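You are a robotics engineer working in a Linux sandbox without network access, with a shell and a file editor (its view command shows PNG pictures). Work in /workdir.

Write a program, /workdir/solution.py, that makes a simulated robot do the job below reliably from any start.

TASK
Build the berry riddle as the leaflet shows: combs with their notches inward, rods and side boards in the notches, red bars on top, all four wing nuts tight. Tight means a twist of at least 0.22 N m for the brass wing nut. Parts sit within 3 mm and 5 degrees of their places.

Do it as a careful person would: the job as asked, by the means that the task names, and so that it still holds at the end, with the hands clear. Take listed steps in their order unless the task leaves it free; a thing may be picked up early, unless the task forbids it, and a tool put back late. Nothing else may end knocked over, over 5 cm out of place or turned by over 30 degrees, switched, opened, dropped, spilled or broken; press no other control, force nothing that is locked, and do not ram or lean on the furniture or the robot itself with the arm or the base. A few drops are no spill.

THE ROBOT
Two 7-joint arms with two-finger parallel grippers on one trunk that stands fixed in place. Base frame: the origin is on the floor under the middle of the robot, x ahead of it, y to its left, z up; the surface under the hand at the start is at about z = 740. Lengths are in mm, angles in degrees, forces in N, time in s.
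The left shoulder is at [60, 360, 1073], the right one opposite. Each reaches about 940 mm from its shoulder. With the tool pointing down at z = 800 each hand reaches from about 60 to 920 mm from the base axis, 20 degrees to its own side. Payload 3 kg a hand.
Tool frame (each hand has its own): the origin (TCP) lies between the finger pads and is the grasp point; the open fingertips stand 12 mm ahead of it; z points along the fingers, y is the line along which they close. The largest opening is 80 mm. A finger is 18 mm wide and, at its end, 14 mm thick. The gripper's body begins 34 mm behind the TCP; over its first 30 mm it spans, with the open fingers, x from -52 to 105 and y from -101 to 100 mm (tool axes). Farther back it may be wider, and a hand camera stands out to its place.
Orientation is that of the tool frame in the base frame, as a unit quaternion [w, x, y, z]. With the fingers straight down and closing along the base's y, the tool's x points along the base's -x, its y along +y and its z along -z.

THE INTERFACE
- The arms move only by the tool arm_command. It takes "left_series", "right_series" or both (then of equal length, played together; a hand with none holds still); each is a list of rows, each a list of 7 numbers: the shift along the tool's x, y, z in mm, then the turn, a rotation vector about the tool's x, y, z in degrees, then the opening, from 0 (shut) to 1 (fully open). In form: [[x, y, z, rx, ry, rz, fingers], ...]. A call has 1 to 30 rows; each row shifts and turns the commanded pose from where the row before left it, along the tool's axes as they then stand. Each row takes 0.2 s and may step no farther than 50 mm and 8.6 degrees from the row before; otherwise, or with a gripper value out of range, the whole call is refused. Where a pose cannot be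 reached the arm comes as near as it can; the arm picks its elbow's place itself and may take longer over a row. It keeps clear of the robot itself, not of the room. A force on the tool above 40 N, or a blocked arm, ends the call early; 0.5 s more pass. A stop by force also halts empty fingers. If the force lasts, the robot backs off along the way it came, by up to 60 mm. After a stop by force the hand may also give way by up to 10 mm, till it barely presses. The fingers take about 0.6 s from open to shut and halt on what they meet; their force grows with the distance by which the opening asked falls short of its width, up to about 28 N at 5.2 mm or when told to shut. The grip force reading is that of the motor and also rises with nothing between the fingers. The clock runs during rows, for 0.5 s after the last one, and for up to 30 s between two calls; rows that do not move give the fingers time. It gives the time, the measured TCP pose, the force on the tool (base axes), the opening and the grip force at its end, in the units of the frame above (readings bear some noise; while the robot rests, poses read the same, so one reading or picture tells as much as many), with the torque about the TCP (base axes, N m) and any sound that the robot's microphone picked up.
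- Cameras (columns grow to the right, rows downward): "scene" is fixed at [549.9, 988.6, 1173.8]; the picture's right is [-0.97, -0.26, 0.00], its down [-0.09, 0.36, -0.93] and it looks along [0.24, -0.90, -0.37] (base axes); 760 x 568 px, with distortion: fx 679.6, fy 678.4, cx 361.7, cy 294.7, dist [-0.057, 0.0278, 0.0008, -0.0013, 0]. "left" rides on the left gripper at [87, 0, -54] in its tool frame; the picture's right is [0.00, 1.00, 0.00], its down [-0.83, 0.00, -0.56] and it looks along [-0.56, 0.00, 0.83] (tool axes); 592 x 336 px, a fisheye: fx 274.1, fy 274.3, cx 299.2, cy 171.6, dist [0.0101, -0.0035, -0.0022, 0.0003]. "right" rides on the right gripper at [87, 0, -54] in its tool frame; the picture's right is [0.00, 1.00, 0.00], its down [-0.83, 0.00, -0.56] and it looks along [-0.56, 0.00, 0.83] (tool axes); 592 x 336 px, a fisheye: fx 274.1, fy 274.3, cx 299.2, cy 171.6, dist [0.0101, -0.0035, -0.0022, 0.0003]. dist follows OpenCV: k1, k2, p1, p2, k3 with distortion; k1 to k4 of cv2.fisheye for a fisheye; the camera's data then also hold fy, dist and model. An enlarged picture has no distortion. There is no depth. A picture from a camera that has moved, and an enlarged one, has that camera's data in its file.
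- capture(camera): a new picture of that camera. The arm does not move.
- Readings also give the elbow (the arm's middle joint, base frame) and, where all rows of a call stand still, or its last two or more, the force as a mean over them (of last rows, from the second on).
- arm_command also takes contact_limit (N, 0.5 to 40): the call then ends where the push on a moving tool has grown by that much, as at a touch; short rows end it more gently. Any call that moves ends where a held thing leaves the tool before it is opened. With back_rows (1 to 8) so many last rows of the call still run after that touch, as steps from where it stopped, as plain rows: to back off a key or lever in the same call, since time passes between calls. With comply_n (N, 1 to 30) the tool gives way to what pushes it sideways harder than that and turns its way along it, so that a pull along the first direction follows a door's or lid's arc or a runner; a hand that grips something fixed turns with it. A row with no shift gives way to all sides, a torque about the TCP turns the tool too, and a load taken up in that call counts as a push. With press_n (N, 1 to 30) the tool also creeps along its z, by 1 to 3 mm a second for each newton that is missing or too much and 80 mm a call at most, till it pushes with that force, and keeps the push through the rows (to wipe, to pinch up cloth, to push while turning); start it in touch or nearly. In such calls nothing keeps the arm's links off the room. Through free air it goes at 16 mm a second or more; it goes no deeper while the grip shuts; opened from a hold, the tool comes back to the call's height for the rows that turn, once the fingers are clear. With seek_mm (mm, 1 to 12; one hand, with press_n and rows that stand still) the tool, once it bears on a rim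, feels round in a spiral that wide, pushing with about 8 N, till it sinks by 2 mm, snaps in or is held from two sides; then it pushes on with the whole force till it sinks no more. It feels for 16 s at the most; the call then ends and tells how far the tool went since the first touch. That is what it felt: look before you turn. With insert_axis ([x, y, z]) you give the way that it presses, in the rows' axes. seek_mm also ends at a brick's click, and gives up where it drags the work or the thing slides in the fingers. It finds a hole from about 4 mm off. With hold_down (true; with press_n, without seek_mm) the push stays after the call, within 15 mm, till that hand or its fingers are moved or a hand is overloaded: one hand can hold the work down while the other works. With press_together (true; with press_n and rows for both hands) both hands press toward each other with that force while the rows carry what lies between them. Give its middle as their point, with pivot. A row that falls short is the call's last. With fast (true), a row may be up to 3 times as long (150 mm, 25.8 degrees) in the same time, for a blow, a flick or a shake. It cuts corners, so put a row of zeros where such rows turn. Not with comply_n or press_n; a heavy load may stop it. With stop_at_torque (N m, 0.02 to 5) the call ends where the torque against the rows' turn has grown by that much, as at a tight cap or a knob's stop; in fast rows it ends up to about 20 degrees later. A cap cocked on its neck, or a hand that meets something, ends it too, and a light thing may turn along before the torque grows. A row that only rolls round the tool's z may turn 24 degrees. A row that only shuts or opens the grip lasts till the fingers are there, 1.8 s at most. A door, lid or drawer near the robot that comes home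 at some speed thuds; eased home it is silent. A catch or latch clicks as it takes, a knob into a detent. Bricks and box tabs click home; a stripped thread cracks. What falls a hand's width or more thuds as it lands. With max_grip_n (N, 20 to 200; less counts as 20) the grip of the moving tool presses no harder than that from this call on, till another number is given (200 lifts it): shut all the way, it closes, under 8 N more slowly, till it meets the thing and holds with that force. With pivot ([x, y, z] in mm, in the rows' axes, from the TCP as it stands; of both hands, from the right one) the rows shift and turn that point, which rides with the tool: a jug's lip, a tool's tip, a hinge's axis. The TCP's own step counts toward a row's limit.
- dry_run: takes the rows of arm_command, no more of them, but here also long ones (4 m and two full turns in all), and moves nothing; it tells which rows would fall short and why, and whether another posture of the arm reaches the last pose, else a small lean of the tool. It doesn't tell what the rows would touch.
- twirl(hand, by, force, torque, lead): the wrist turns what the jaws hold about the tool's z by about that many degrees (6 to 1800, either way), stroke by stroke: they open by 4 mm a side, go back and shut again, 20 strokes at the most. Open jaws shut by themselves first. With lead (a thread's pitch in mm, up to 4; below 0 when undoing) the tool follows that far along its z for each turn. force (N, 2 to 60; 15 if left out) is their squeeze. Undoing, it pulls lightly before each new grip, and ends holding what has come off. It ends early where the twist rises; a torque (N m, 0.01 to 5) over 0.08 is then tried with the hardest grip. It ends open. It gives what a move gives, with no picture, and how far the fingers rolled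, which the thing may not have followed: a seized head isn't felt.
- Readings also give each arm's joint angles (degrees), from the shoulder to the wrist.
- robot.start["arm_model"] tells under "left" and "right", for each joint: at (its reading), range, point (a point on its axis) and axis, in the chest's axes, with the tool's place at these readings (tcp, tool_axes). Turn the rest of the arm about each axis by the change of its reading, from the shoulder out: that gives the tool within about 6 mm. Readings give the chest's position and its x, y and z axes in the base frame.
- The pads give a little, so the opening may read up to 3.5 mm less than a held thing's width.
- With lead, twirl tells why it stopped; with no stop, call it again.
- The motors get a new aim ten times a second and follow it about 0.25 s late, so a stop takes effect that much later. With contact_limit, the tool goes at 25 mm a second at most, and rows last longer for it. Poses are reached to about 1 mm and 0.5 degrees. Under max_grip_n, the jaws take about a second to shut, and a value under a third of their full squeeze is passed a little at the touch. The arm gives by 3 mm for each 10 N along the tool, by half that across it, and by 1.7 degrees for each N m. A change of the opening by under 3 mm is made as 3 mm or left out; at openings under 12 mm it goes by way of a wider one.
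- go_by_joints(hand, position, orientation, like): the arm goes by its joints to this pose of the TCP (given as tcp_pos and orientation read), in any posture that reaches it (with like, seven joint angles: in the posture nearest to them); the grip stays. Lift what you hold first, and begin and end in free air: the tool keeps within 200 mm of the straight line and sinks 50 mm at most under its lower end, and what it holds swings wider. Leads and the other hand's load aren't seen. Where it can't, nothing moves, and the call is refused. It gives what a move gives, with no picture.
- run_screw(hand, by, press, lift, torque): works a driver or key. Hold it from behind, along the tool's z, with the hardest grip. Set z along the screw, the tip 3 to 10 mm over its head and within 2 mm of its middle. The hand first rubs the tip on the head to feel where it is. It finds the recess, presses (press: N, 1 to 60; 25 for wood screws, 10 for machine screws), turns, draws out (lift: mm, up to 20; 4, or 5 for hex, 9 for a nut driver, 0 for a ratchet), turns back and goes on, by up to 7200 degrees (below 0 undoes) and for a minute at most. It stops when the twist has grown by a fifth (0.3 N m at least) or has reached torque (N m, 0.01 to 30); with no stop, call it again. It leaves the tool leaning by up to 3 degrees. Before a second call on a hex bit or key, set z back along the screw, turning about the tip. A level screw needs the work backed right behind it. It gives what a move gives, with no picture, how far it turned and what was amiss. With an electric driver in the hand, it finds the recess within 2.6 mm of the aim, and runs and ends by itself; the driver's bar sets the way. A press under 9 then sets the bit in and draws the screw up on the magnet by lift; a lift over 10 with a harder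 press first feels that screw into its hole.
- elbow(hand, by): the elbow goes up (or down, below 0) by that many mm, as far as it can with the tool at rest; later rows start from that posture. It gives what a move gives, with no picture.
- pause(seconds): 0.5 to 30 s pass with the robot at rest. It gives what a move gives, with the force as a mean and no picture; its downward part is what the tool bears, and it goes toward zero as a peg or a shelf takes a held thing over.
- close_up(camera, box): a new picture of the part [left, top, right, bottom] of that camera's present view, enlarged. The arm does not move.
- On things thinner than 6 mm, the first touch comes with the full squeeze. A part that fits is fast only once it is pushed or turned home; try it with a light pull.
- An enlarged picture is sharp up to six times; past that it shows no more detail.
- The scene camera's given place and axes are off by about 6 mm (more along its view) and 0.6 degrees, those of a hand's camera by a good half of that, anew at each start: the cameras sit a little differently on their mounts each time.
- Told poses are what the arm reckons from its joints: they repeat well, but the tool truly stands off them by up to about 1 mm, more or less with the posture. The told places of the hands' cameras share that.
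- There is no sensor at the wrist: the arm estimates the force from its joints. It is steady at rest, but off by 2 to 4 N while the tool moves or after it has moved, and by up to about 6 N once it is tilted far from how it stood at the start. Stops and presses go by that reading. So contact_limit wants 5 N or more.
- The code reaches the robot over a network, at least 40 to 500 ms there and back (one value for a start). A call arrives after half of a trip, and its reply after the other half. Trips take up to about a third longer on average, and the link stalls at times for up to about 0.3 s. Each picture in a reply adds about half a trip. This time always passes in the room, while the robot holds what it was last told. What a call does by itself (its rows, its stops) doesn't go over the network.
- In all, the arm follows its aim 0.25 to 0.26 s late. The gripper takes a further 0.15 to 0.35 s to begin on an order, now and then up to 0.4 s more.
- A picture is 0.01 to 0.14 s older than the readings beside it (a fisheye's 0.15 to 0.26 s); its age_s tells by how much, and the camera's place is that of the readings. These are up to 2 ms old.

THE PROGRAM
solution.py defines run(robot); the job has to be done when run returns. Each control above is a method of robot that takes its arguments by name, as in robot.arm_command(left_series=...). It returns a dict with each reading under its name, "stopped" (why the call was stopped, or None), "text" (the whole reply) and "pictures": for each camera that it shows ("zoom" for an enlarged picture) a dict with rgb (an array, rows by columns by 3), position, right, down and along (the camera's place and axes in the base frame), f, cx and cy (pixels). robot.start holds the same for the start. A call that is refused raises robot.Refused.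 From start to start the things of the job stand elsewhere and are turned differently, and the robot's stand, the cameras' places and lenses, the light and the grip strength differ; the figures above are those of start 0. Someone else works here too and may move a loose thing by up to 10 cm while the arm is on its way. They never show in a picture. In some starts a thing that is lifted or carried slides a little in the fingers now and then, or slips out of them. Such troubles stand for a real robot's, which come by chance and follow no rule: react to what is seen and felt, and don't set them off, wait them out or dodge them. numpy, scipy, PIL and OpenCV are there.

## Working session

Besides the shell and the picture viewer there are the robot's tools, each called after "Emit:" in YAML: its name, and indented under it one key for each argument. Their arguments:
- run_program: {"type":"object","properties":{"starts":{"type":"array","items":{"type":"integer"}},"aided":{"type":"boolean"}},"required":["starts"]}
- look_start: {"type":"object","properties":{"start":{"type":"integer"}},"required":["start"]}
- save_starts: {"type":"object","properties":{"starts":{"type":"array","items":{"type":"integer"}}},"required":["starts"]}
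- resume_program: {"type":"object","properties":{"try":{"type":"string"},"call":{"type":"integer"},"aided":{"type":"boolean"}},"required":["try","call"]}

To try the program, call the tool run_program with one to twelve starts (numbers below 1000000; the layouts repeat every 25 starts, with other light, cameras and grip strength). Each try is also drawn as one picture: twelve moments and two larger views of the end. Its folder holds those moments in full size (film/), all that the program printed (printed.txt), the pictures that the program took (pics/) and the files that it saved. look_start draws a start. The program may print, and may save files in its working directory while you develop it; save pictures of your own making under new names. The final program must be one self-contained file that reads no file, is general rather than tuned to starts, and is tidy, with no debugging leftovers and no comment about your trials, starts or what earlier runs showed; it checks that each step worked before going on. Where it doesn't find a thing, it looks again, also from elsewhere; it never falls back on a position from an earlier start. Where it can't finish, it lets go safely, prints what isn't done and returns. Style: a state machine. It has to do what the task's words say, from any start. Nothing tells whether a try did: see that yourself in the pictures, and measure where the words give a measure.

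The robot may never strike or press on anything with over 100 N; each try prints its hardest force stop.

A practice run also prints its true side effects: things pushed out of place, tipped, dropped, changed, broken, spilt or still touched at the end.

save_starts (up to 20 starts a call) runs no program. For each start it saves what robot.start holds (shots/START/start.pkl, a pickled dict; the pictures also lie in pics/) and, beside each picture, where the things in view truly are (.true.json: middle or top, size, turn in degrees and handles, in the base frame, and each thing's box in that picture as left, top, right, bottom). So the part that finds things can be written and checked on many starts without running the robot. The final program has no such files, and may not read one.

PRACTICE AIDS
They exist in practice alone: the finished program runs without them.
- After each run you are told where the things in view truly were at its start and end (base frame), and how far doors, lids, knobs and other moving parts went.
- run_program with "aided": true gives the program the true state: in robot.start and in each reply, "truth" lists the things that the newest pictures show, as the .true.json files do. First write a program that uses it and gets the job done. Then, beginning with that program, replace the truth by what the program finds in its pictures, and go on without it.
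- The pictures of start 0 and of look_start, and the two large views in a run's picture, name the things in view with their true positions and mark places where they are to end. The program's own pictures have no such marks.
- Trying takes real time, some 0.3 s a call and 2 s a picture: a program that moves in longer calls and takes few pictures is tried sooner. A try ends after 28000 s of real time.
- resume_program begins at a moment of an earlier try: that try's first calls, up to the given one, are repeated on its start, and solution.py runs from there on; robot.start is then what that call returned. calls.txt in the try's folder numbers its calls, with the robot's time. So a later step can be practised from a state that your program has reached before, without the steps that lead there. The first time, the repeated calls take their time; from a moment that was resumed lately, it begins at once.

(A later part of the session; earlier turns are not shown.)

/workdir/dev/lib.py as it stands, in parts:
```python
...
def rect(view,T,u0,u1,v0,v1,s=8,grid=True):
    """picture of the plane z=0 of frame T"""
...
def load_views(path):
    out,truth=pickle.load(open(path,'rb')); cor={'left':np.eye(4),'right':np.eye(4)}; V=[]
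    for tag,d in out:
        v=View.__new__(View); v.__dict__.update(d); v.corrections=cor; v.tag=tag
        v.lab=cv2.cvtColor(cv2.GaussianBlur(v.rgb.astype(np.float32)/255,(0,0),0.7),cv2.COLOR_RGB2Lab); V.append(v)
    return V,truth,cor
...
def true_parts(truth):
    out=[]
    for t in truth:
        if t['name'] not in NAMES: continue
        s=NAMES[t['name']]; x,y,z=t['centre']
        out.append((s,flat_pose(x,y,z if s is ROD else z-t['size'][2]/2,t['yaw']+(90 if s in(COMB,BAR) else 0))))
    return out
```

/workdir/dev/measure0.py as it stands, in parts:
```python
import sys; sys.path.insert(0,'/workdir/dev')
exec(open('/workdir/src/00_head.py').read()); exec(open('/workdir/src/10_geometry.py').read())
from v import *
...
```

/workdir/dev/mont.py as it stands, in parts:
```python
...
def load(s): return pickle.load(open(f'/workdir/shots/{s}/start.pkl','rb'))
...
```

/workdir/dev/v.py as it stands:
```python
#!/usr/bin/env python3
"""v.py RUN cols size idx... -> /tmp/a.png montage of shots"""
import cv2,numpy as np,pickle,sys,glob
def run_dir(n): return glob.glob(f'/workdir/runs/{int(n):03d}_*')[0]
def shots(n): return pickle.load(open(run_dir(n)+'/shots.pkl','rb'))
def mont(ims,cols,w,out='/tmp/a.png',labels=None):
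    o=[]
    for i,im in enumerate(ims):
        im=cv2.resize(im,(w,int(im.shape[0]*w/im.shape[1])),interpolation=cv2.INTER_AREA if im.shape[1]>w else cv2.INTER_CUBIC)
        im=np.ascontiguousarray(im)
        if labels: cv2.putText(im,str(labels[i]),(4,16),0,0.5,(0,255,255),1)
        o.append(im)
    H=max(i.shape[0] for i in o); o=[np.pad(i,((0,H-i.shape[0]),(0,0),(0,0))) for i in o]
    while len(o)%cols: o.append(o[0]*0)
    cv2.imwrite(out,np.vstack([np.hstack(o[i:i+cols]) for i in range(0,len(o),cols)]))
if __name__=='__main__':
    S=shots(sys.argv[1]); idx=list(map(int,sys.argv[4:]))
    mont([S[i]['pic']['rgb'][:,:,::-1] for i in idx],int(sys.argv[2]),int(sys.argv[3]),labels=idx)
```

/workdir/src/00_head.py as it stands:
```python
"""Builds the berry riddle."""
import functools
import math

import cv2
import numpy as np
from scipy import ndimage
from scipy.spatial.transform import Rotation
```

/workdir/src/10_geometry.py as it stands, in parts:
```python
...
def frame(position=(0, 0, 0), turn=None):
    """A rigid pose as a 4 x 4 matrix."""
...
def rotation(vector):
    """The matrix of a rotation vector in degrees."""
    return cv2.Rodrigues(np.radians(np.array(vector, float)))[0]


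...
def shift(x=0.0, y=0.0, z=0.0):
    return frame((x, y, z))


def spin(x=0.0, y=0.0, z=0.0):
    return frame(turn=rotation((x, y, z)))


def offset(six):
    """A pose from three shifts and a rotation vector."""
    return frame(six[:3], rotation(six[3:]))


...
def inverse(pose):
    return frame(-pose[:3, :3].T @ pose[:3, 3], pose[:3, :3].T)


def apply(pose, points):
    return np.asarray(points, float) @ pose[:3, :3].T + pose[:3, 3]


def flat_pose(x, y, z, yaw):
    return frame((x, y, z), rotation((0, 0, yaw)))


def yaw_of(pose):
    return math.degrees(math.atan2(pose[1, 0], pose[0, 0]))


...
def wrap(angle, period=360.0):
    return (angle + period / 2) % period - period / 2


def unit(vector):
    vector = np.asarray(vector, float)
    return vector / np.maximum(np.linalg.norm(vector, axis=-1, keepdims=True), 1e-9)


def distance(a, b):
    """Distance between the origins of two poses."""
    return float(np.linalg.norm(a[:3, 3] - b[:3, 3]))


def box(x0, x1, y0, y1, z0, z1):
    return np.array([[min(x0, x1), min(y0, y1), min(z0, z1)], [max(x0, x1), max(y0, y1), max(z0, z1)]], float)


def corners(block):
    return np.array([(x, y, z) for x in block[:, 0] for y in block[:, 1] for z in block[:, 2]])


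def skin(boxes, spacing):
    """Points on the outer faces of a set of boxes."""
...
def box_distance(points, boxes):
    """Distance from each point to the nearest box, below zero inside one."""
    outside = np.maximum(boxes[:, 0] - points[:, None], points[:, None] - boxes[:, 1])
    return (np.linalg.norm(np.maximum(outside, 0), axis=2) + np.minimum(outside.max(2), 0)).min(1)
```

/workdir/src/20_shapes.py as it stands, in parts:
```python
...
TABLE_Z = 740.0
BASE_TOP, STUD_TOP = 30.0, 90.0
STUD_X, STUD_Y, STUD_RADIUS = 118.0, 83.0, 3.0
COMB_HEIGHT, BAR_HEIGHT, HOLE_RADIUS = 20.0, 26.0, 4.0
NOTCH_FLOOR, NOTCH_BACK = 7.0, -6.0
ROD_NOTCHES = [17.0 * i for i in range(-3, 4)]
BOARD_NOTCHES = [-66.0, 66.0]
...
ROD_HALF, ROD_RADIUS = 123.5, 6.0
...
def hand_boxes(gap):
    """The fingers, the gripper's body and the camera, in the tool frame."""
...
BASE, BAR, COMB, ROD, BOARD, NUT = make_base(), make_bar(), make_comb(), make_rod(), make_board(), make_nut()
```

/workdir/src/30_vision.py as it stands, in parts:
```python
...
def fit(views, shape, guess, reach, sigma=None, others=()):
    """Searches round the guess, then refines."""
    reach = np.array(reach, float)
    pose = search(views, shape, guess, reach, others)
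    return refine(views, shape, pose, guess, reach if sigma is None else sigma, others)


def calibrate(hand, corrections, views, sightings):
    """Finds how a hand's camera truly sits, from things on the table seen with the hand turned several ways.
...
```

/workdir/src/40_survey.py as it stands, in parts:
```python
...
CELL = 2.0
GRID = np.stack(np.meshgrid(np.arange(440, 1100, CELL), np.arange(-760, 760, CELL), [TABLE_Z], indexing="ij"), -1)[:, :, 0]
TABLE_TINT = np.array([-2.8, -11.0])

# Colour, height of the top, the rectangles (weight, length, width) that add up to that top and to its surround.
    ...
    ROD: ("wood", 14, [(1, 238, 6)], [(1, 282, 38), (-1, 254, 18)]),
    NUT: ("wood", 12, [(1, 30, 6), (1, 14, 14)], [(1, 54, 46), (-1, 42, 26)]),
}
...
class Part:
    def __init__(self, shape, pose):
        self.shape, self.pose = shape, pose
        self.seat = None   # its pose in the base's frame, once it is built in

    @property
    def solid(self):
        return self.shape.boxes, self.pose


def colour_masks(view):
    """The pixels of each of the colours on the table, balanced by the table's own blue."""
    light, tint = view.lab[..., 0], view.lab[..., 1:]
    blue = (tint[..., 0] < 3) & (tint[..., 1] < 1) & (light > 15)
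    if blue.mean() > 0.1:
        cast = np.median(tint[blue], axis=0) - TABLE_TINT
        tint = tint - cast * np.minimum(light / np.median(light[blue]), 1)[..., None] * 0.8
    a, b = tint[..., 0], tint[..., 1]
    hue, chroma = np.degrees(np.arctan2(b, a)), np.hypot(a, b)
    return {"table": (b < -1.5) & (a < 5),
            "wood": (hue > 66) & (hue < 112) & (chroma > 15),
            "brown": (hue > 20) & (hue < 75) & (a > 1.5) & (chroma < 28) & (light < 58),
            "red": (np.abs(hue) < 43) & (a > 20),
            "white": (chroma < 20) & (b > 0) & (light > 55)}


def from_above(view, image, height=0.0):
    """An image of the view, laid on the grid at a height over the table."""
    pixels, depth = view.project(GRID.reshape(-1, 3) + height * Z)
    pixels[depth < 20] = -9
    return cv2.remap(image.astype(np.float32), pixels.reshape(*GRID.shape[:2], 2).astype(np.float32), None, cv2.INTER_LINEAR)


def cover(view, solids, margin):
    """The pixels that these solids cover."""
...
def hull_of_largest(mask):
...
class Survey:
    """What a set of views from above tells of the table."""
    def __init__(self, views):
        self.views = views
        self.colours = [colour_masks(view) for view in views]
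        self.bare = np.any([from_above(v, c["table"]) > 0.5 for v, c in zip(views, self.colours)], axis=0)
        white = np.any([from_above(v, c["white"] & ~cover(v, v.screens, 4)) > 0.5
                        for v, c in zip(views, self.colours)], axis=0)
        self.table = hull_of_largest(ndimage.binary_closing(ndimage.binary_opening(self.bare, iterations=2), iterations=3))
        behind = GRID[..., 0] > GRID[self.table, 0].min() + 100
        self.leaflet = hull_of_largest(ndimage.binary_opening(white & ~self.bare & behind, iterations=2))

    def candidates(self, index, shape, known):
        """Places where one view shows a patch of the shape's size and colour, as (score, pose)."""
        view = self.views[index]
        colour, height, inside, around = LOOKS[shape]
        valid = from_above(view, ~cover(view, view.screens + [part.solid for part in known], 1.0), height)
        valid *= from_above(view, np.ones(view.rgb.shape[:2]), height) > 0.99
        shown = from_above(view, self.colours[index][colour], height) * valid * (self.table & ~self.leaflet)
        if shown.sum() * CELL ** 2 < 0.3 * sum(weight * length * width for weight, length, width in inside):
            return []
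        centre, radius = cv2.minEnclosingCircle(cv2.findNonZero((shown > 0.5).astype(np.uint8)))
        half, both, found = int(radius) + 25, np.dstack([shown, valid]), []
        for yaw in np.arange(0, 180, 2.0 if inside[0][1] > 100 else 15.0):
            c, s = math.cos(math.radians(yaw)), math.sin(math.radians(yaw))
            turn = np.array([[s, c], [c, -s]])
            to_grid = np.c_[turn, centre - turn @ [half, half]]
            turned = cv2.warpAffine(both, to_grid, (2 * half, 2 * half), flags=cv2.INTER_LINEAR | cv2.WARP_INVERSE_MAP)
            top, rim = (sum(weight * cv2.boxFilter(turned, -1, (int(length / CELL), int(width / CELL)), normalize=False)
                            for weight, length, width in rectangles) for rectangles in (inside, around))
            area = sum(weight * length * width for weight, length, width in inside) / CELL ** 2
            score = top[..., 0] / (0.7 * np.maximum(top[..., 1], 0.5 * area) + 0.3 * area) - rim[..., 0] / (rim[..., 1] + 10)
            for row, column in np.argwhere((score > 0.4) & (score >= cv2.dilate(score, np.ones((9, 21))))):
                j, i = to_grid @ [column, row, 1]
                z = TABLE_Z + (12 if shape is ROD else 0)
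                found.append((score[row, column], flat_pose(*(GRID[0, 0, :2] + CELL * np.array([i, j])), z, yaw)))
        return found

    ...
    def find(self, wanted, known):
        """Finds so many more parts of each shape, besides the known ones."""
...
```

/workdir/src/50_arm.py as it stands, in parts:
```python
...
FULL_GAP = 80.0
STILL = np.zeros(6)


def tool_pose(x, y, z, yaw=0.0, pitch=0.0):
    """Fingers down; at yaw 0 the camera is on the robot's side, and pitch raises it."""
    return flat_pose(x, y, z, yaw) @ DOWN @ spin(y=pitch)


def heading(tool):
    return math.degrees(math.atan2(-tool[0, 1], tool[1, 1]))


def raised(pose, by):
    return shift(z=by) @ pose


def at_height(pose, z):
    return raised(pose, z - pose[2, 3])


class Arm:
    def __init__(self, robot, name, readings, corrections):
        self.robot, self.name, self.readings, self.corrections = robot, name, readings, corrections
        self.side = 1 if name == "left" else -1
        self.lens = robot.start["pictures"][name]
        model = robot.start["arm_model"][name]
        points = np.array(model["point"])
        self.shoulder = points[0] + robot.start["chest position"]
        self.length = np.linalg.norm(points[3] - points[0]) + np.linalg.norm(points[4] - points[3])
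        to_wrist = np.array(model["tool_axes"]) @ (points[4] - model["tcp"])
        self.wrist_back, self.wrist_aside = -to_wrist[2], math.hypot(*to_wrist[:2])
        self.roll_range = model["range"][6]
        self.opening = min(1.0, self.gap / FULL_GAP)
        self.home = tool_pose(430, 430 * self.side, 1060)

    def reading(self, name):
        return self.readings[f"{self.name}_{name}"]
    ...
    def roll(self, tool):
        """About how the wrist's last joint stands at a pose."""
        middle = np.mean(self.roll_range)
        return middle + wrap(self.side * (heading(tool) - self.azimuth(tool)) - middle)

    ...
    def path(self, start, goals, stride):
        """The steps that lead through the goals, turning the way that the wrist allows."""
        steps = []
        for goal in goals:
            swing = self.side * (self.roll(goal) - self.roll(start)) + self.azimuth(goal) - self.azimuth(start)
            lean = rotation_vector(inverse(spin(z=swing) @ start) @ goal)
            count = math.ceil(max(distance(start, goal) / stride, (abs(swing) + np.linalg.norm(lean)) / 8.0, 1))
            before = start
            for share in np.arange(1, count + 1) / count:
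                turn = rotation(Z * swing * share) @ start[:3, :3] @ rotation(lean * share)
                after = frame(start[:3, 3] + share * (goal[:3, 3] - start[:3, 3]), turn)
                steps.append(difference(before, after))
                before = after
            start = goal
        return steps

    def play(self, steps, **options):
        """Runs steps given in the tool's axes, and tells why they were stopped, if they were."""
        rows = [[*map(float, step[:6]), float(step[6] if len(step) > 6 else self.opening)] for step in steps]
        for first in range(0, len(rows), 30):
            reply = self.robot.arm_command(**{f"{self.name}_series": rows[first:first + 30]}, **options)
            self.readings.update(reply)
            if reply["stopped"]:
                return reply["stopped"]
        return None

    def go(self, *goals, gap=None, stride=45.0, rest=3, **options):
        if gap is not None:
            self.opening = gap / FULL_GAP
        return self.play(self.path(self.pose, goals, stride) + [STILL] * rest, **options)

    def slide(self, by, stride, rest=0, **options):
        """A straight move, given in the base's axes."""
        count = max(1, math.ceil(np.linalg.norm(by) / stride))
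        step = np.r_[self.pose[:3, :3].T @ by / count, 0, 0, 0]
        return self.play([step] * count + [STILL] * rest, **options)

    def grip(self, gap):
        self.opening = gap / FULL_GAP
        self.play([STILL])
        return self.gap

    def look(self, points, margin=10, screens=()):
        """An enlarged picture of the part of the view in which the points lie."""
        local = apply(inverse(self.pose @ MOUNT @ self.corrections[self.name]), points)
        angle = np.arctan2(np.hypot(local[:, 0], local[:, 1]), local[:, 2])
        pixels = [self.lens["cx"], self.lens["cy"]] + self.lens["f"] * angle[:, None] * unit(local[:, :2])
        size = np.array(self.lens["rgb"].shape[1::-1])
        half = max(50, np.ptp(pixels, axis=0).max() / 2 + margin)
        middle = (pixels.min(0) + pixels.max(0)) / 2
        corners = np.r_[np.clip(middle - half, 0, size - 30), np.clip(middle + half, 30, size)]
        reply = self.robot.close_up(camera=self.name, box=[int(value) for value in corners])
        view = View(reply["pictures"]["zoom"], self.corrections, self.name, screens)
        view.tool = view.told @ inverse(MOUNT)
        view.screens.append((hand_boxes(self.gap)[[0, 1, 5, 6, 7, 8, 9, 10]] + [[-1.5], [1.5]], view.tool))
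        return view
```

```bash
cd /workdir; python3 - <<'E'
p='/workdir/src/10_geometry.py'; s=open(p).read()
s=s.replace('''def corners(block):
    return np.array([(x, y, z) for x in block[:, 0] for y in block[:, 1] for z in block[:, 2]])
''','''def corners(boxes):
    """The eight corners of a box, or of each of several."""
    boxes = np.reshape(boxes, (-1, 2, 3))
    return np.concatenate([boxes[:, ends, [0, 1, 2]] for ends in itertools.product((0, 1), repeat=3)])
''')
open(p,'w').write(s)
p='/workdir/src/00_head.py'; s=open(p).read()
s=s.replace('import functools\n','import dataclasses\nimport enum\nimport functools\nimport itertools\n'); open(p,'w').write(s)

p='/workdir/src/40_survey.py'; s=open(p).read()
s=s.replace('''        self.seat = None   # its pose in the base's frame, once it is built in

    @property
    def solid(self):
        return self.shape.boxes, self.pose
''','''
    @property
    def solid(self):
        return self.shape.boxes, self.pose

    @property
    def points(self):
        return apply(self.pose, self.shape.skin)
''')
s=s.replace('''    return {"table": (b < -1.5) & (a < 5),''','''    return {"table": (b < -1.5) & (a < 5),
            "brass": (b > 3) & (hue > 60),''')
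s=s.replace('NUT: ("wood", 12, [(1, 30, 6), (1, 14, 14)], [(1, 54, 46), (-1, 42, 26)])','NUT: ("brass", 12, [(1, 30, 6), (1, 14, 14)], [(1, 58, 42), (-1, 46, 26)])')
s=s.replace('''        shown = from_above(view, self.colours[index][colour], height) * valid * (self.table & ~self.leaflet)
        if shown.sum() * CELL ** 2 < 0.3 * sum(weight * length * width for weight, length, width in inside):
            return []
        centre, radius = cv2.minEnclosingCircle(cv2.findNonZero((shown > 0.5).astype(np.uint8)))
        half, both, found = int(radius) + 25, np.dstack([shown, valid]), []
        for yaw in np.arange(0, 180, 2.0 if inside[0][1] > 100 else 15.0):
''','''        shown = from_above(view, self.colours[index][colour], height) * valid * (self.table & ~self.leaflet)
        patches = ndimage.binary_opening(shown > 0.5, np.ones((3, 3))) | (shape is BOARD) & (shown > 0.5)
        area = sum(weight * length * width for weight, length, width in inside) / CELL ** 2
        if patches.sum() < 0.3 * area:
            return []
        centre, radius = cv2.minEnclosingCircle(cv2.findNonZero(patches.astype(np.uint8)))
        half, both, found = int(radius) + 20, np.dstack([shown, valid]), []
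        for yaw in np.arange(0, 180, 15.0 if shape is NUT else 2.5 if shape in (ROD, BOARD) else 4.0):
''')
s=s.replace('''            area = sum(weight * length * width for weight, length, width in inside) / CELL ** 2
            score = top[..., 0] / (0.7 * np.maximum(top[..., 1], 0.5 * area) + 0.3 * area) - rim[..., 0] / (rim[..., 1] + 10)
''','''            score = top[..., 0] / (0.5 * np.maximum(top[..., 1], 0.5 * area) + 0.5 * area)
            score -= (4 if shape is NUT else 1) * (rim[..., 0] + 2) / (rim[..., 1] + 2)
''')
s=s.replace('''        self.leaflet = hull_of_largest(ndimage.binary_opening(white & ~self.bare & behind, iterations=2))
''','''        self.leaflet = hull_of_largest(ndimage.binary_opening(white & ~self.bare & behind, iterations=2))

    def clutter(self, known):
        """The cells on which something stands that is none of the known parts: the rods' rack, say."""
        solids = [part.solid for part in known]
        strange = np.any([from_above(view, ~colours["table"] & ~cover(view, solids + view.screens, 3.0), CLUTTER_HEIGHT) > 0.5
                          for view, colours in zip(self.views, self.colours)], axis=0)
        inner = ndimage.binary_erosion(self.table, iterations=5)
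        strange = ndimage.binary_opening(strange & inner & ~self.bare & ~self.leaflet, np.ones((4, 4)))
        return ndimage.binary_closing(strange, np.ones((13, 13)))
''')
s=s.replace('TABLE_TINT = np.array([-2.8, -11.0])','TABLE_TINT = np.array([-2.8, -11.0])\nCLUTTER_HEIGHT = 16.0')
open(p,'w').write(s)

p='/workdir/src/50_arm.py'; s=open(p).read()
s=s.replace('''        self.home = tool_pose(430, 430 * self.side, 1060)
''','''        self.home = tool_pose(430, 430 * self.side, 1060)
        self.aim = self.pose   # the pose that the arm was last told to take
''')
old=s[s.index("    def play(self"):s.index("    def grip(self")]
new='''    def play(self, steps, **options):
        """Runs steps given in the tool's axes, and tells why they were stopped, if they were."""
        rows = [[*map(float, step[:6]), float(step[6] if len(step) > 6 else self.opening)] for step in steps]
        for first in range(0, len(rows), 30):
            reply = self.robot.arm_command(**{f"{self.name}_series": rows[first:first + 30]}, **options)
            self.readings.update(reply)
            for row in rows[first:first + 30]:
                self.aim = self.aim @ offset(row[:6])
            if reply["stopped"] or "press_n" in options or distance(self.aim, self.pose) > 6:
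                self.aim = self.pose
            if reply["stopped"]:
                return reply["stopped"]
        return None

    def go(self, *goals, gap=None, stride=45.0, rest=3, **options):
        if gap is not None:
            self.opening = gap / FULL_GAP
        return self.play(self.path(self.aim, goals, stride) + [STILL] * rest, **options)

    def travel(self, goal, gap=None, rest=3):
        """Up, across on the robot's side of the leaflet, and down to the goal."""
        height = max(TRAVEL_Z, min(self.aim[2, 3], goal[2, 3]))
        leave, reach = (at_height(pose, max(height, pose[2, 3])) for pose in (self.aim, goal))
        way = [leave, reach, goal]
        if abs(leave[1, 3] - reach[1, 3]) > 60 or abs(wrap(heading(leave) - heading(reach))) > 20:
            way[1:1] = [shift(x=min(0, TRAVEL_X - pose[0, 3])) @ pose for pose in (leave, reach)]
        if gap is not None and self.aim[2, 3] < TRAVEL_Z - 1:
            self.demand(self.go(leave, rest=0))
        self.demand(self.go(*way, gap=gap, rest=rest))
        if distance(self.pose, goal) > 8:
            raise Setback(f"the {self.name} hand did not get where it was sent")

    def demand(self, stopped):
        if stopped:
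            raise Setback(f"the {self.name} hand was stopped: {stopped}")

    def align(self, goal, tolerance, arm_length=0.0):
        """Brings the tool to a pose more closely than one move does; it shakes off friction by a hop."""
        for gain in (0.8, 0.6, 0.5, 0.4, 0.4, 0.3, 0.3, 0.3):
            miss, turn = goal[:3, 3] - self.pose[:3, 3], wrap(heading(goal) - heading(self.pose))
            if max(abs(miss @ goal[:3, 1]) + arm_length * abs(math.radians(turn)), 0.6 * np.linalg.norm(miss[:2])) < tolerance:
                break
            aim = frame(self.aim[:3, 3] + gain * miss, rotation(gain * turn * Z) @ self.aim[:3, :3])
            self.demand(self.play(self.path(self.aim, [raised(aim, 3)], 9) + self.path(raised(aim, 3), [aim], 1.6) + [STILL] * 3))

    def sink(self, by, stride, limit=None):
        """Goes straight down, gently; tells whether it met something on the way."""
        stopped = self.go(raised(self.aim, -by), stride=stride, **({"contact_limit": limit} if limit else {}))
        return stopped

'''
s=s.replace(old,new)
s=s.replace('''            count = math.ceil(max(distance(start, goal) / stride, (abs(swing) + np.linalg.norm(lean)) / 8.0, 1))
            before = start
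''','''            count = math.ceil(max(distance(start, goal) / stride, (abs(swing) + np.linalg.norm(lean)) / 8.0) - 1e-4)
            before = start
''').replace("np.arange(1, count + 1) / count:","np.arange(1, count + 1) / max(count, 1):")
s=s.replace('''STILL = np.zeros(6)
''','''STILL = np.zeros(6)
TRAVEL_Z = TABLE_Z + 145   # a carried part clears the studs
TRAVEL_X = 770.0           # and the leaflet


class Setback(Exception):
    """A step did not go as planned."""
''')
open(p,'w').write(s)
E
cat > src/60_plan.py <<'E'
# ---------------------------------------------------------------- planning

@dataclasses.dataclass
class Grip:
    width: float       # between the pads
    height: float      # of the TCP in the part's frame
    offsets: tuple     # of the TCP from the part's middle toward the camera; the first is the best
    pitches: tuple = (0,)


GRIPS = {
    COMB: Grip(24, 15, (34, 27, 41, 49, 17, 0, -17, -34, -51, 60, 70, 80, -68, -80), (0, 10, 20, -10)),
    BAR: Grip(24, 17, (25, 12, 0, 36, 45, -12, -25, -36, -45, 60, 70, 80, -60, -70, -80), (0, 10, -10)),
    ROD: Grip(12, 8.5, (38, 30, 46, 22, 54, 62, 76, 90), (0, -10)),
    BOARD: Grip(8, 32, (38, 30, 46, 22, 54, 12, 0, 70, 85)),
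    NUT: Grip(16.5, 13.6, (0,), (0, -10, 10)),
}
ORDER = (COMB, ROD, BOARD, BAR, NUT)
ENTRY = {COMB: STUD_TOP - BASE_TOP, BAR: STUD_TOP - BASE_TOP - COMB_HEIGHT, ROD: COMB_HEIGHT - NOTCH_FLOOR,
         BOARD: COMB_HEIGHT - NOTCH_FLOOR, NUT: STUD_TOP - BASE_TOP - COMB_HEIGHT - BAR_HEIGHT}
WAYS_ROUND = {COMB: (0,), BAR: (0, 180), ROD: (0, 180), BOARD: (0, 180), NUT: tuple(range(0, 360, 30))}
RELEASE_GAP = 8.0
LEAST_ROOM = 1.2


@dataclasses.dataclass(eq=False)
class Seat:
    shape: Shape
    place: np.ndarray   # in the base's frame
    part: Part = None
    tight: bool = False


def make_seats():
    """The places of the parts, in the order of the leaflet. Every other rod goes first, to leave the fingers room."""
    floor, top = BASE_TOP + NOTCH_FLOOR, BASE_TOP + COMB_HEIGHT
    return ([Seat(COMB, flat_pose(STUD_X * s, 0, BASE_TOP, 90 * s)) for s in (-1, 1)]
            + [Seat(ROD, shift(0, y, floor + ROD_RADIUS)) for y in ROD_NOTCHES[::2] + ROD_NOTCHES[1::2]]
            + [Seat(BOARD, shift(0, y, floor)) for y in BOARD_NOTCHES]
            + [Seat(BAR, flat_pose(STUD_X * s, 0, top, 90 * s)) for s in (-1, 1)]
            + [Seat(NUT, shift(STUD_X * s, STUD_Y * t, top + BAR_HEIGHT)) for s in (-1, 1) for t in (-1, 1)])


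@dataclasses.dataclass
class Move:
    """How a part gets to a seat, or to a place on the table."""
    cost: float
    arm: Arm
    part: Part
    grasp: np.ndarray   # the tool in the part's frame
    gap: float          # of the open fingers
    goal: np.ndarray = None
    seat: Seat = None
    short: float = 0.0  # how far above its seat the part has to be let go


def room(tool, gap, points, blocks=slice(None)):
    """How far the hand stays from these points and from the table."""
    boxes = hand_boxes(gap)[blocks]
    near = points[(np.abs(points[:, :2] - tool[:2, 3]) < 160).all(1) & (points[:, 2] > tool[2, 3] - 22)]
    near = apply(inverse(tool), near)
    near = near[(near[:, 2] < -25) | (np.abs(near[:, :2]) < [20, gap / 2 + 36]).all(1)]
    over_table = apply(tool, corners(boxes))[:, 2].min() - TABLE_Z
    return min(box_distance(near, boxes).min(initial=8), 8 if over_table > 0.5 else -1)


def upright(shape, pose):
    """A rod's pose without its roll."""
    if shape is not ROD:
        return pose
    across = unit(np.cross(Z, pose[:3, 0]))
    return frame(pose[:3, 3], np.c_[pose[:3, 0], across, np.cross(pose[:3, 0], across)])


def cells(points):
    index = np.round((points[:, :2] - GRID[0, 0, :2]) / CELL).astype(int)
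    return tuple(np.clip(index, 0, np.array(GRID.shape[:2]) - 1).T)


class Bench:
    """What is known of the table, and the planning of moves on it."""

    def __init__(self, arms):
        self.arms, self.seats = arms, make_seats()
        self.base, self.loose = None, []
        self.site = None               # where the base is to stand while the riddle is built
        self.free = None               # the cells on which nothing fixed stands
        self.fixed = np.zeros((0, 3))  # points of the rack and the leaflet

    @property
    def built(self):
        return [self.base] + [seat.part for seat in self.seats if seat.part]

    @property
    def parts(self):
        return self.built + self.loose

    def others(self, part):
        return [other for other in self.parts if other is not part]

    def solids(self, but=None):
        return [other.solid for other in self.others(but)]

    def points(self, parts):
        return np.concatenate([self.fixed] + [part.points for part in parts])

    def set_base(self, pose):
        change = pose @ inverse(self.base.pose)
        for part in self.built:
            part.pose = change @ part.pose

    def take_in(self, survey):
        clutter = survey.clutter(self.parts)
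        self.free = survey.table & ~clutter & ~survey.leaflet
        wall = survey.leaflet & ~ndimage.binary_erosion(survey.leaflet)
        self.fixed = np.concatenate([GRID[clutter] + CLUTTER_HEIGHT * Z]
                                    + [GRID[wall][::3] + height * Z for height in range(10, 200, 20)])

    def next_seats(self):
        """The empty seats of the leaflet's present step."""
        empty = [seat for seat in self.seats if not seat.part]
        return [seat for seat in empty if seat.shape is empty[0].shape]

    def built_before(self, shape):
        """The riddle on its site, as it will be when the parts of this shape are due."""
        return [Part(BASE, self.site)] + [Part(seat.shape, self.site @ seat.place) for seat in self.seats
                                          if ORDER.index(seat.shape) < ORDER.index(shape)]

    def picks(self, part, points):
        """The ways to take hold of a part, the best first."""
        grip, own, found = GRIPS[part.shape], part.points, []
        for flip, off, pitch in itertools.product((0, 180), grip.offsets, grip.pitches):
            grasp = spin(z=flip) @ tool_pose(-off, 0, grip.height + 0.15 * abs(pitch), 0, pitch)
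            tool = part.pose @ grasp
            slacks = [min(arm.slack(tool), arm.slack(at_height(tool, TRAVEL_Z))) for arm in self.arms]
            if max(slacks) < 4 or room(tool, 0, own, slice(5)) < 3:
                continue
            space, margin = max((min(room(tool, grip.width + 2 * margin, points), margin), margin) for margin in (1.5, 2.5, 4, 6))
            if space < LEAST_ROOM:
                continue
            cost = 0.25 * abs(off - grip.offsets[0]) + 0.6 * abs(pitch) + 40 / space
            found += [Move(cost + 60 / slack, arm, part, grasp, grip.width + 2 * margin)
                      for arm, slack in zip(self.arms, slacks) if slack >= 4]
        return sorted(found, key=lambda move: move.cost)

    def put(self, move, goal, points, seat=None):
        """The move with this goal, if the hand can get there."""
        shape, tool = move.part.shape, goal @ move.grasp
        slack = min(move.arm.slack(tool), move.arm.slack(at_height(tool, TRAVEL_Z + 45)))
        if slack < 4:
            return None
        cost = move.cost + 60 / slack + abs(move.arm.roll(tool) - move.arm.roll(move.part.pose @ move.grasp)) / 40
        for short in (0, 11) if seat and shape is ROD else (0,):
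            space = room(raised(tool, short), GRIPS[shape].width + RELEASE_GAP, points)
            if space >= LEAST_ROOM:
                return dataclasses.replace(move, cost=cost + 10 / space + 3 * short, goal=goal, seat=seat, short=short)
        return None

    def suits(self, move, seat, tool):
        """Whether the grasp allows the work at the seat."""
        if seat.shape is NUT:
            return tool[2, 2] < -0.999 and -185 < move.arm.roll(tool) < 95 and move.arm.slack(at_height(tool, TRAVEL_Z)) > 15
        return abs(move.grasp[0, 3]) < 56

    def into(self, picks, seat, base, points):
        """The best of the picks by which the part can be put into a seat."""
        best = None
        for move in picks:
            if best and move.cost > best.cost:
                break
            for way in WAYS_ROUND[seat.shape]:
                goal = base @ seat.place @ spin(z=way)
                option = self.suits(move, seat, goal @ move.grasp) and self.put(move, goal, points, seat)
                if option and (not best or option.cost < best.cost):
                    best = option
        return best

    def plan_build(self, seats):
        """The best direct move of a loose part into one of these seats."""
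        moves = []
        for part in self.loose:
            if part.shape is seats[0].shape:
                points = self.points(self.others(part))
                picks = self.picks(part, points)
                moves += [self.into(picks, seat, self.base.pose, points) for seat in seats]
        return min(filter(None, moves), key=lambda move: move.cost, default=None)

    def serves(self, part, seat, others):
        """Whether a part can be taken from where it lies to a seat, when its turn has come."""
        later = [other for other in others if ORDER.index(other.shape) >= ORDER.index(part.shape)]
        points = self.points(self.built_before(part.shape) + later)
        return self.into(self.picks(part, points)[:12], seat, self.site, points) is not None

    def plan_park(self, part, seat, keep_clear=()):
        """A move to a free place on the table from which the part can go to a seat."""
        shape, others = part.shape, self.others(part)
        points = self.points(others)
        picks = self.picks(part, points)
        free = self.free.copy()
        for other in [*others, *keep_clear]:
            if other.shape is BASE:
                cv2.fillConvexPoly(free.view(np.uint8), cv2.convexHull(np.c_[cells(other.points)[::-1]].astype(np.int32)), 0)
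            free[cells(other.points)] = False
        space = ndimage.distance_transform_edt(free) * CELL
        outline = shape.skin[shape.skin[:, 2] < shape.skin[:, 2].min() + 4][::3]
        target, spots = (self.site @ seat.place)[:3, 3], []
        for place in GRID[::5, ::6][space[::5, ::6] > 20]:
            for yaw in range(0, 180, 30 if shape is NUT else 90):
                pose = flat_pose(*place[:2], TABLE_Z + ROD_RADIUS * (shape is ROD), yaw)
                least = space[cells(apply(pose, outline))].min()
                if least > 15:
                    way = distance(pose, part.pose) + 0.5 * np.linalg.norm(place - target)
                    spots.append((way + 6 * max(0, 40 - least), pose))
        loose = [other for other in self.loose if other is not part]
        for _, pose in sorted(spots, key=lambda spot: spot[0]):
            if max(arm.slack(shift(*pose[:3, 3]) @ tool_pose(-30 * (shape is not NUT), 0, 20)) for arm in self.arms) < 4:
                continue
            moves = [self.put(move, pose @ spin(z=way), points) for move in picks[:6] for way in (0, 180)]
            for move in sorted(filter(None, moves), key=lambda move: move.cost)[:2]:
                if self.serves(Part(shape, move.goal), seat, loose):
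                    return move
        return None

    def neediest_seat(self, part):
        """The empty seat of this part's kind that the fewest of the other loose parts can go to."""
        rest = [other for other in self.loose if other is not part]
        return min((seat for seat in self.seats if seat.shape is part.shape and not seat.part),
                   key=lambda seat: sum(self.serves(other, seat, []) for other in rest if other.shape is part.shape))

    def base_sweep(self, site):
        """The base along its way to a site; it turns toward the end, when it has left its neighbours."""
        start, way = self.base.pose, []
        for share in np.linspace(0, 1, 13):
            turn = wrap(yaw_of(site) - yaw_of(start)) * share ** 2
            way.append(Part(BASE, flat_pose(*(start[:2, 3] + share * (site[:2, 3] - start[:2, 3])), start[2, 3], yaw_of(start) + turn)))
        return way

    def in_the_way(self, site):
        """The loose parts that the base would touch on its way to a site, and whether it would touch the rack."""
        outline = np.array([box(-130, 130, -96, 96, -20, 100)])
        backs = [inverse(base.pose) for base in self.base_sweep(site)]

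        def touched(points):
            gaps = [box_distance(apply(back, points), outline).min(initial=99) for back in backs]
            return min(gaps) < min(6.0, gaps[0] - 1.0) or gaps[0] < -4

        return [part for part in self.loose if touched(part.points)], touched(self.fixed)

    def choose_site(self):
        """Near the table's edge, in the middle, where each arm reaches the studs on its side."""
        x = GRID[self.free & (np.abs(GRID[..., 1]) < 150), 0].min() + 96 + 13
        yaw = 90 + 180 * round((yaw_of(self.base.pose) - 90) / 180)

        def trouble(site):
            parts, rack = self.in_the_way(site)
            return 100 * rack + 3 * len(parts) + abs(site[1, 3]) / 30

        self.site = min((flat_pose(x, y, TABLE_Z, yaw) for y in range(-50, 51, 5)), key=trouble)

    def plan_drag(self):
        """A hold on the base's near wall."""
        points, moves = self.points(self.loose), []
        wall = -89 * np.sign(self.base.pose[0, 1])
        for arm, flip, off, pitch in itertools.product(self.arms, (0, 180), (0, -8, -16, 5), (0, -6, -12, 15)):
            grasp = shift(y=wall) @ spin(z=flip) @ tool_pose(-off, 0, BASE_TOP - 3, 0, pitch)
            tools = [pose @ grasp for pose in (self.base.pose, self.site, raised(self.base.pose, TRAVEL_Z - TABLE_Z))]
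            slack = min(arm.slack(tool) for tool in tools)
            space = min(room(tools[0], 28, points), room(tools[0], 28, self.base.points, slice(5)))
            if slack > 2 and space > 3:
                moves.append(Move(abs(off) / 4 + abs(pitch) / 2 + 60 / slack + 20 / space, arm, self.base, grasp, 28, self.site))
        return min(moves, key=lambda move: move.cost, default=None)
E
cat > /tmp/t.py <<'E'
from lib import *
import json,time,types
def setup(s):
    st=pickle.load(open(f'shots/{s}/start.pkl','rb')); rb=types.SimpleNamespace(start=st)
    cor={'left':np.eye(4),'right':np.eye(4)}; arms=[Arm(rb,n,dict(st),cor) for n in cor]
    seen={}
    for f in glob.glob(f'shots/{s}/pics/*.true.json'):
        d=json.load(open(f)); d=d['things'] if isinstance(d,dict) else d
        for t in d: seen[(t['name'],*t['centre'])]=t
    P=[Part(*p) for p in true_parts(seen.values())]
    B=Bench(arms); B.base=[p for p in P if p.shape is BASE][0]; B.loose=[p for p in P if p.shape is not BASE]
    x,y=GRID[...,0],GRID[...,1]; rails=((abs(x-700)<8)|(abs(x-840)<8))&(y>160)&(y<450)
    B.free=(x>560)&(x<960)&(abs(y)<640)&~rails; B.fixed=GRID[rails]+16*Z
    return B
def desc(m): return '%s:%s o%.0f p%.0f g%.0f c%.0f'%(m.part.shape.name,m.arm.name[0],(inverse(m.grasp)[0,3]),np.degrees(np.arcsin(m.grasp[2,0])),m.gap-GRIPS[m.part.shape].width,m.cost)
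def sim(s):
    B=setup(s); t=time.time(); out=[f'{s} n{len(B.loose)}']; B.choose_site(); out.append('y%.0f'%B.site[1,3])
    for _ in range(9):
        blk,rack=B.in_the_way(B.site)
        blk+=[p for p in B.loose if p.shape is NUT and p not in blk and not B.picks(p,B.points(B.built_before(NUT)))]
        if not blk: break
        for p in blk:
            m=B.plan_park(p,B.neediest_seat(p),B.base_sweep(B.site))
            if m: break
        if not m: out.append('NOPARK '+str([p.shape.name for p in blk])); break
        p.pose=m.goal; out.append('park %s %s (%.0f,%.0f,%.0f)'%(p.shape.name,m.arm.name[0],*m.goal[:2,3],yaw_of(m.goal)))
    m=B.plan_drag(); out.append('drag c%.0f'%m.cost if m else 'NODRAG'); B.set_base(B.site)
    for _ in range(25):
        seats=B.next_seats()
        if not seats: break
        have=[p for p in B.loose if p.shape is seats[0].shape]
        if not have: seats[0].part=Part(seats[0].shape,B.base.pose@seats[0].place); continue
        m=B.plan_build(seats[:1] if seats[0].shape is ROD else seats)
        if m:
            m.seat.part=m.part; m.part.pose=m.goal; B.loose.remove(m.part)
            if m.cost-3*m.short>30: out.append(desc(m))
            continue
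        for p in have:
            m=B.plan_park(p,seats[0])
            if m: break
        if not m: out.append('STUCK '+seats[0].shape.name); break
        p.pose=m.goal; out.append('relay %s %s (%.0f,%.0f,%.0f)'%(p.shape.name,m.arm.name[0],*m.goal[:2,3],yaw_of(m.goal)))
    return '; '.join(out)+' t%.0f'%(time.time()-t)
if __name__=='__main__':
    import multiprocessing as mp
    with mp.Pool(6) as pool:
        for r in pool.imap(sim,range(25)): print(r)
E
cp /tmp/t.py dev/plansim.py; nproc; OMP_NUM_THREADS=1 OPENBLAS_NUM_THREADS=1 timeout 550 ./py dev/plansim.py
```

```text
2
```

```bash
cd /workdir; cat > /tmp/u.py <<'E'
from plansim import *
import cProfile,pstats,signal
def h(*a): raise KeyboardInterrupt
signal.signal(signal.SIGALRM,h); signal.alarm(60)
pr=cProfile.Profile(); pr.enable()
try: print(sim(0))
except KeyboardInterrupt: import traceback; traceback.print_exc(limit=4)
pr.disable(); pstats.Stats(pr).sort_stats('cumtime').print_stats(14)
E
OMP_NUM_THREADS=1 ./py /tmp/u.py 2>&1 | grep -v '^$' | cut -c1-500
```

```text
0 n15; y0; park board l (600,296,-90); park board r (720,-328,180); park nut r (610,-196,60); drag c4; STUCK comb t6
         1505206 function calls (1416037 primitive calls) in 6.155 seconds
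   Ordered by: cumulative time
   List reduced from 289 to 14 due to restriction <14>
   ncalls  tottime  percall  cumtime  percall filename:lineno(function)
        1    0.006    0.006    6.155    6.155 /workdir/dev/plansim.py:16(sim)
       26    0.020    0.001    3.767    0.145 /workdir/src/60_plan.py:129(picks)
     2832    0.673    0.000    3.685    0.001 /workdir/src/60_plan.py:57(room)
104282/35642    0.016    0.000    3.444    0.000 {built-in method builtins.max}
     2600    0.005    0.000    3.333    0.001 /workdir/src/60_plan.py:138(<genexpr>)
     8038    0.686    0.000    2.491    0.000 /workdir/src/10_geometry.py:106(box_distance)
    68293    2.442    0.000    2.442    0.000 {method 'reduce' of 'numpy.ufunc' objects}
        4    0.132    0.033    2.187    0.547 /workdir/src/60_plan.py:194(plan_park)
105786/85267    0.024    0.000    1.588    0.000 {built-in method builtins.min}
        2    0.000    0.000    1.489    0.744 /workdir/src/60_plan.py:178(plan_build)
       11    0.000    0.000    1.110    0.101 /workdir/src/60_plan.py:188(serves)
     8038    0.013    0.000    1.107    0.000 {method 'max' of 'numpy.ndarray' objects}
        3    0.000    0.000    0.847    0.282 /workdir/src/60_plan.py:224(neediest_seat)
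```

```bash
cd /workdir; cat > /tmp/u.py <<'E'
from plansim import *
for s in range(25):
    B=setup(s); L=sorted([p for p in B.loose if p.shape in(COMB,BAR)],key=lambda p:-p.pose[1,3]); o=[]
    for a,b in zip(L,L[1:]):
        g=[]
        for x in (-85,-40,0,40,85):
            sx=np.sign(a.pose[0,0]); P=apply(a.pose,[(sx*(x+d),y,10) for d in(-9,9) for y in(-12,12)])
            g.append(min(99,box_distance(apply(inverse(b.pose),P),np.array([box(-96,96,-12,12,0,26)])).min()))
        o.append(a.shape.name[0]+b.shape.name[0]+' '+' '.join('%2d'%v for v in g))
    print('%2d'%s,' | '.join(o),' x',[int(p.pose[0,3]) for p in L])
E
OMP_NUM_THREADS=1 ./py /tmp/u.py
```

```text
 0 cc 18 20 23 26 29 | cb 21 21 21 21 21 | bb 99 99 85 62 36  x [800, 820, 815, 878]
 1 cc 28 29 31 32 34 | cb 32 29 26 23 20 | bb 99 99 88 75 61  x [806, 818, 814, 875]
 2 cc 21 20 18 17 15 | cb 26 27 27 28 29 | bb 99 98 84 69 53  x [811, 813, 812, 855]
 3 cc 19 22 25 28 31 | cb 64 56 52 49 45 | bb 60 56 53 51 69  x [844, 844, 890, 828]
 4 cc 17 21 26 30 35 | cb 25 30 35 40 45 | bb 99 95 57 28 28  x [839, 820, 795, 941]
 5 cc 32 29 26 24 20 | cb 33 31 29 27 25 | bb 28 38 47 56 66  x [818, 833, 846, 834]
 6 cc 28 27 27 26 25 | cb 30 35 39 43 52 | bb 99 99 84 68 50  x [839, 852, 808, 889]
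 7 cc 31 30 29 29 28 | cb 31 23 23 23 23 | bb 38 41 44 47 50  x [814, 813, 854, 845]
 8 cc 29 27 25 23 22 | cb 19 18 17 17 16 | bb 65 35 32 30 28  x [836, 820, 812, 889]
 9 cc 25 29 33 36 41 | cb 43 36 32 28 23 | bb 37 53 67 81 98  x [849, 820, 857, 807]
10 cc 16 19 22 25 28 | cb 29 24 25 25 26 | bb 71 77 82 87 92  x [844, 820, 856, 839]
11 cc 15 21 26 32 38 | cb 30 27 24 21 19 | bb 73 62 53 43 33  x [832, 820, 811, 820]
12 cc 27 28 29 31 32 | cb 30 28 27 25 24 | bb 81 75 78 81 85  x [798, 816, 806, 861]
13 cc 17 18 18 19 20 | cb 31 29 26 24 22 | bb 32 46 59 72 87  x [839, 832, 841, 804]
14 cc 20 22 26 29 33 | cb 37 32 28 24 20 | bb 78 68 60 52 42  x [798, 820, 815, 832]
15 cc 20 21 22 22 23 | cb 36 33 31 29 27 | bb 95 77 60 44 34  x [820, 809, 815, 818]
16 cc 18 34 48 62 78 | cb 58 44 37 29 21 | bb 24 22 21 19 31  x [809, 797, 842, 799]
17 cc 18 19 19 20 21 | cb 39 30 28 25 22 | bb 87 79 72 65 61  x [842, 820, 862, 853]
18 cc 84 56 52 55 60 | cb 34 29 25 20 23 | bb 42 39 37 34 32  x [796, 881, 844, 827]
19 cc 16 19 23 26 30 | cb 16 18 20 22 25 | bb 99 67 38 34 38  x [811, 820, 816, 934]
20 cc 28 24 20 17 14 | cb 30 33 38 43 48 | bb 70 71 73 75 78  x [824, 806, 822, 829]
21 cc 30 28 27 26 24 | cb 25 29 34 39 44 | bb 95 79 65 50 45  x [808, 836, 846, 828]
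22 cc 67 64 62 60 58 | cb 28 27 25 24 23 | bb 54 19 22 32 43  x [823, 818, 798, 863]
23 cc 36 32 28 25 23 | cb 67 30 25 28 32 | bb 47 43 39 36 34  x [811, 796, 878, 863]
24 cc 31 30 30 30 30 | cb 61 49 42 35 27 | bb 61 52 45 51 82  x [808, 833, 886, 817]
```

```bash
cd /workdir; cat > /tmp/u.py <<'E'
from lib import *
V,truth,cor=load_views(f'runs/012_start13/views.pkl')
for h,o in (('left',0),):
    S=Survey([V[o+3]]); b=S.find({BASE:1},[])[0]
    vs=V[o+3:o+8]; F=[fit([v],BASE,b.pose,[12,12,6,2,2,2]) for v in vs]
    r=calibrate(h,cor,vs,[(i,0,BASE,f.pose) for i,f in enumerate(F)])
v=V[0]; ims=[]
for x in (8.7,0):
    T=v.tool@frame((x,0,0),np.c_[Y,Z,X]); ims.append(rect(v,T,30,85,-36,18,s=10))
mont(ims,2,550)
E
./py /tmp/u.py
```

```text
(no output)
```

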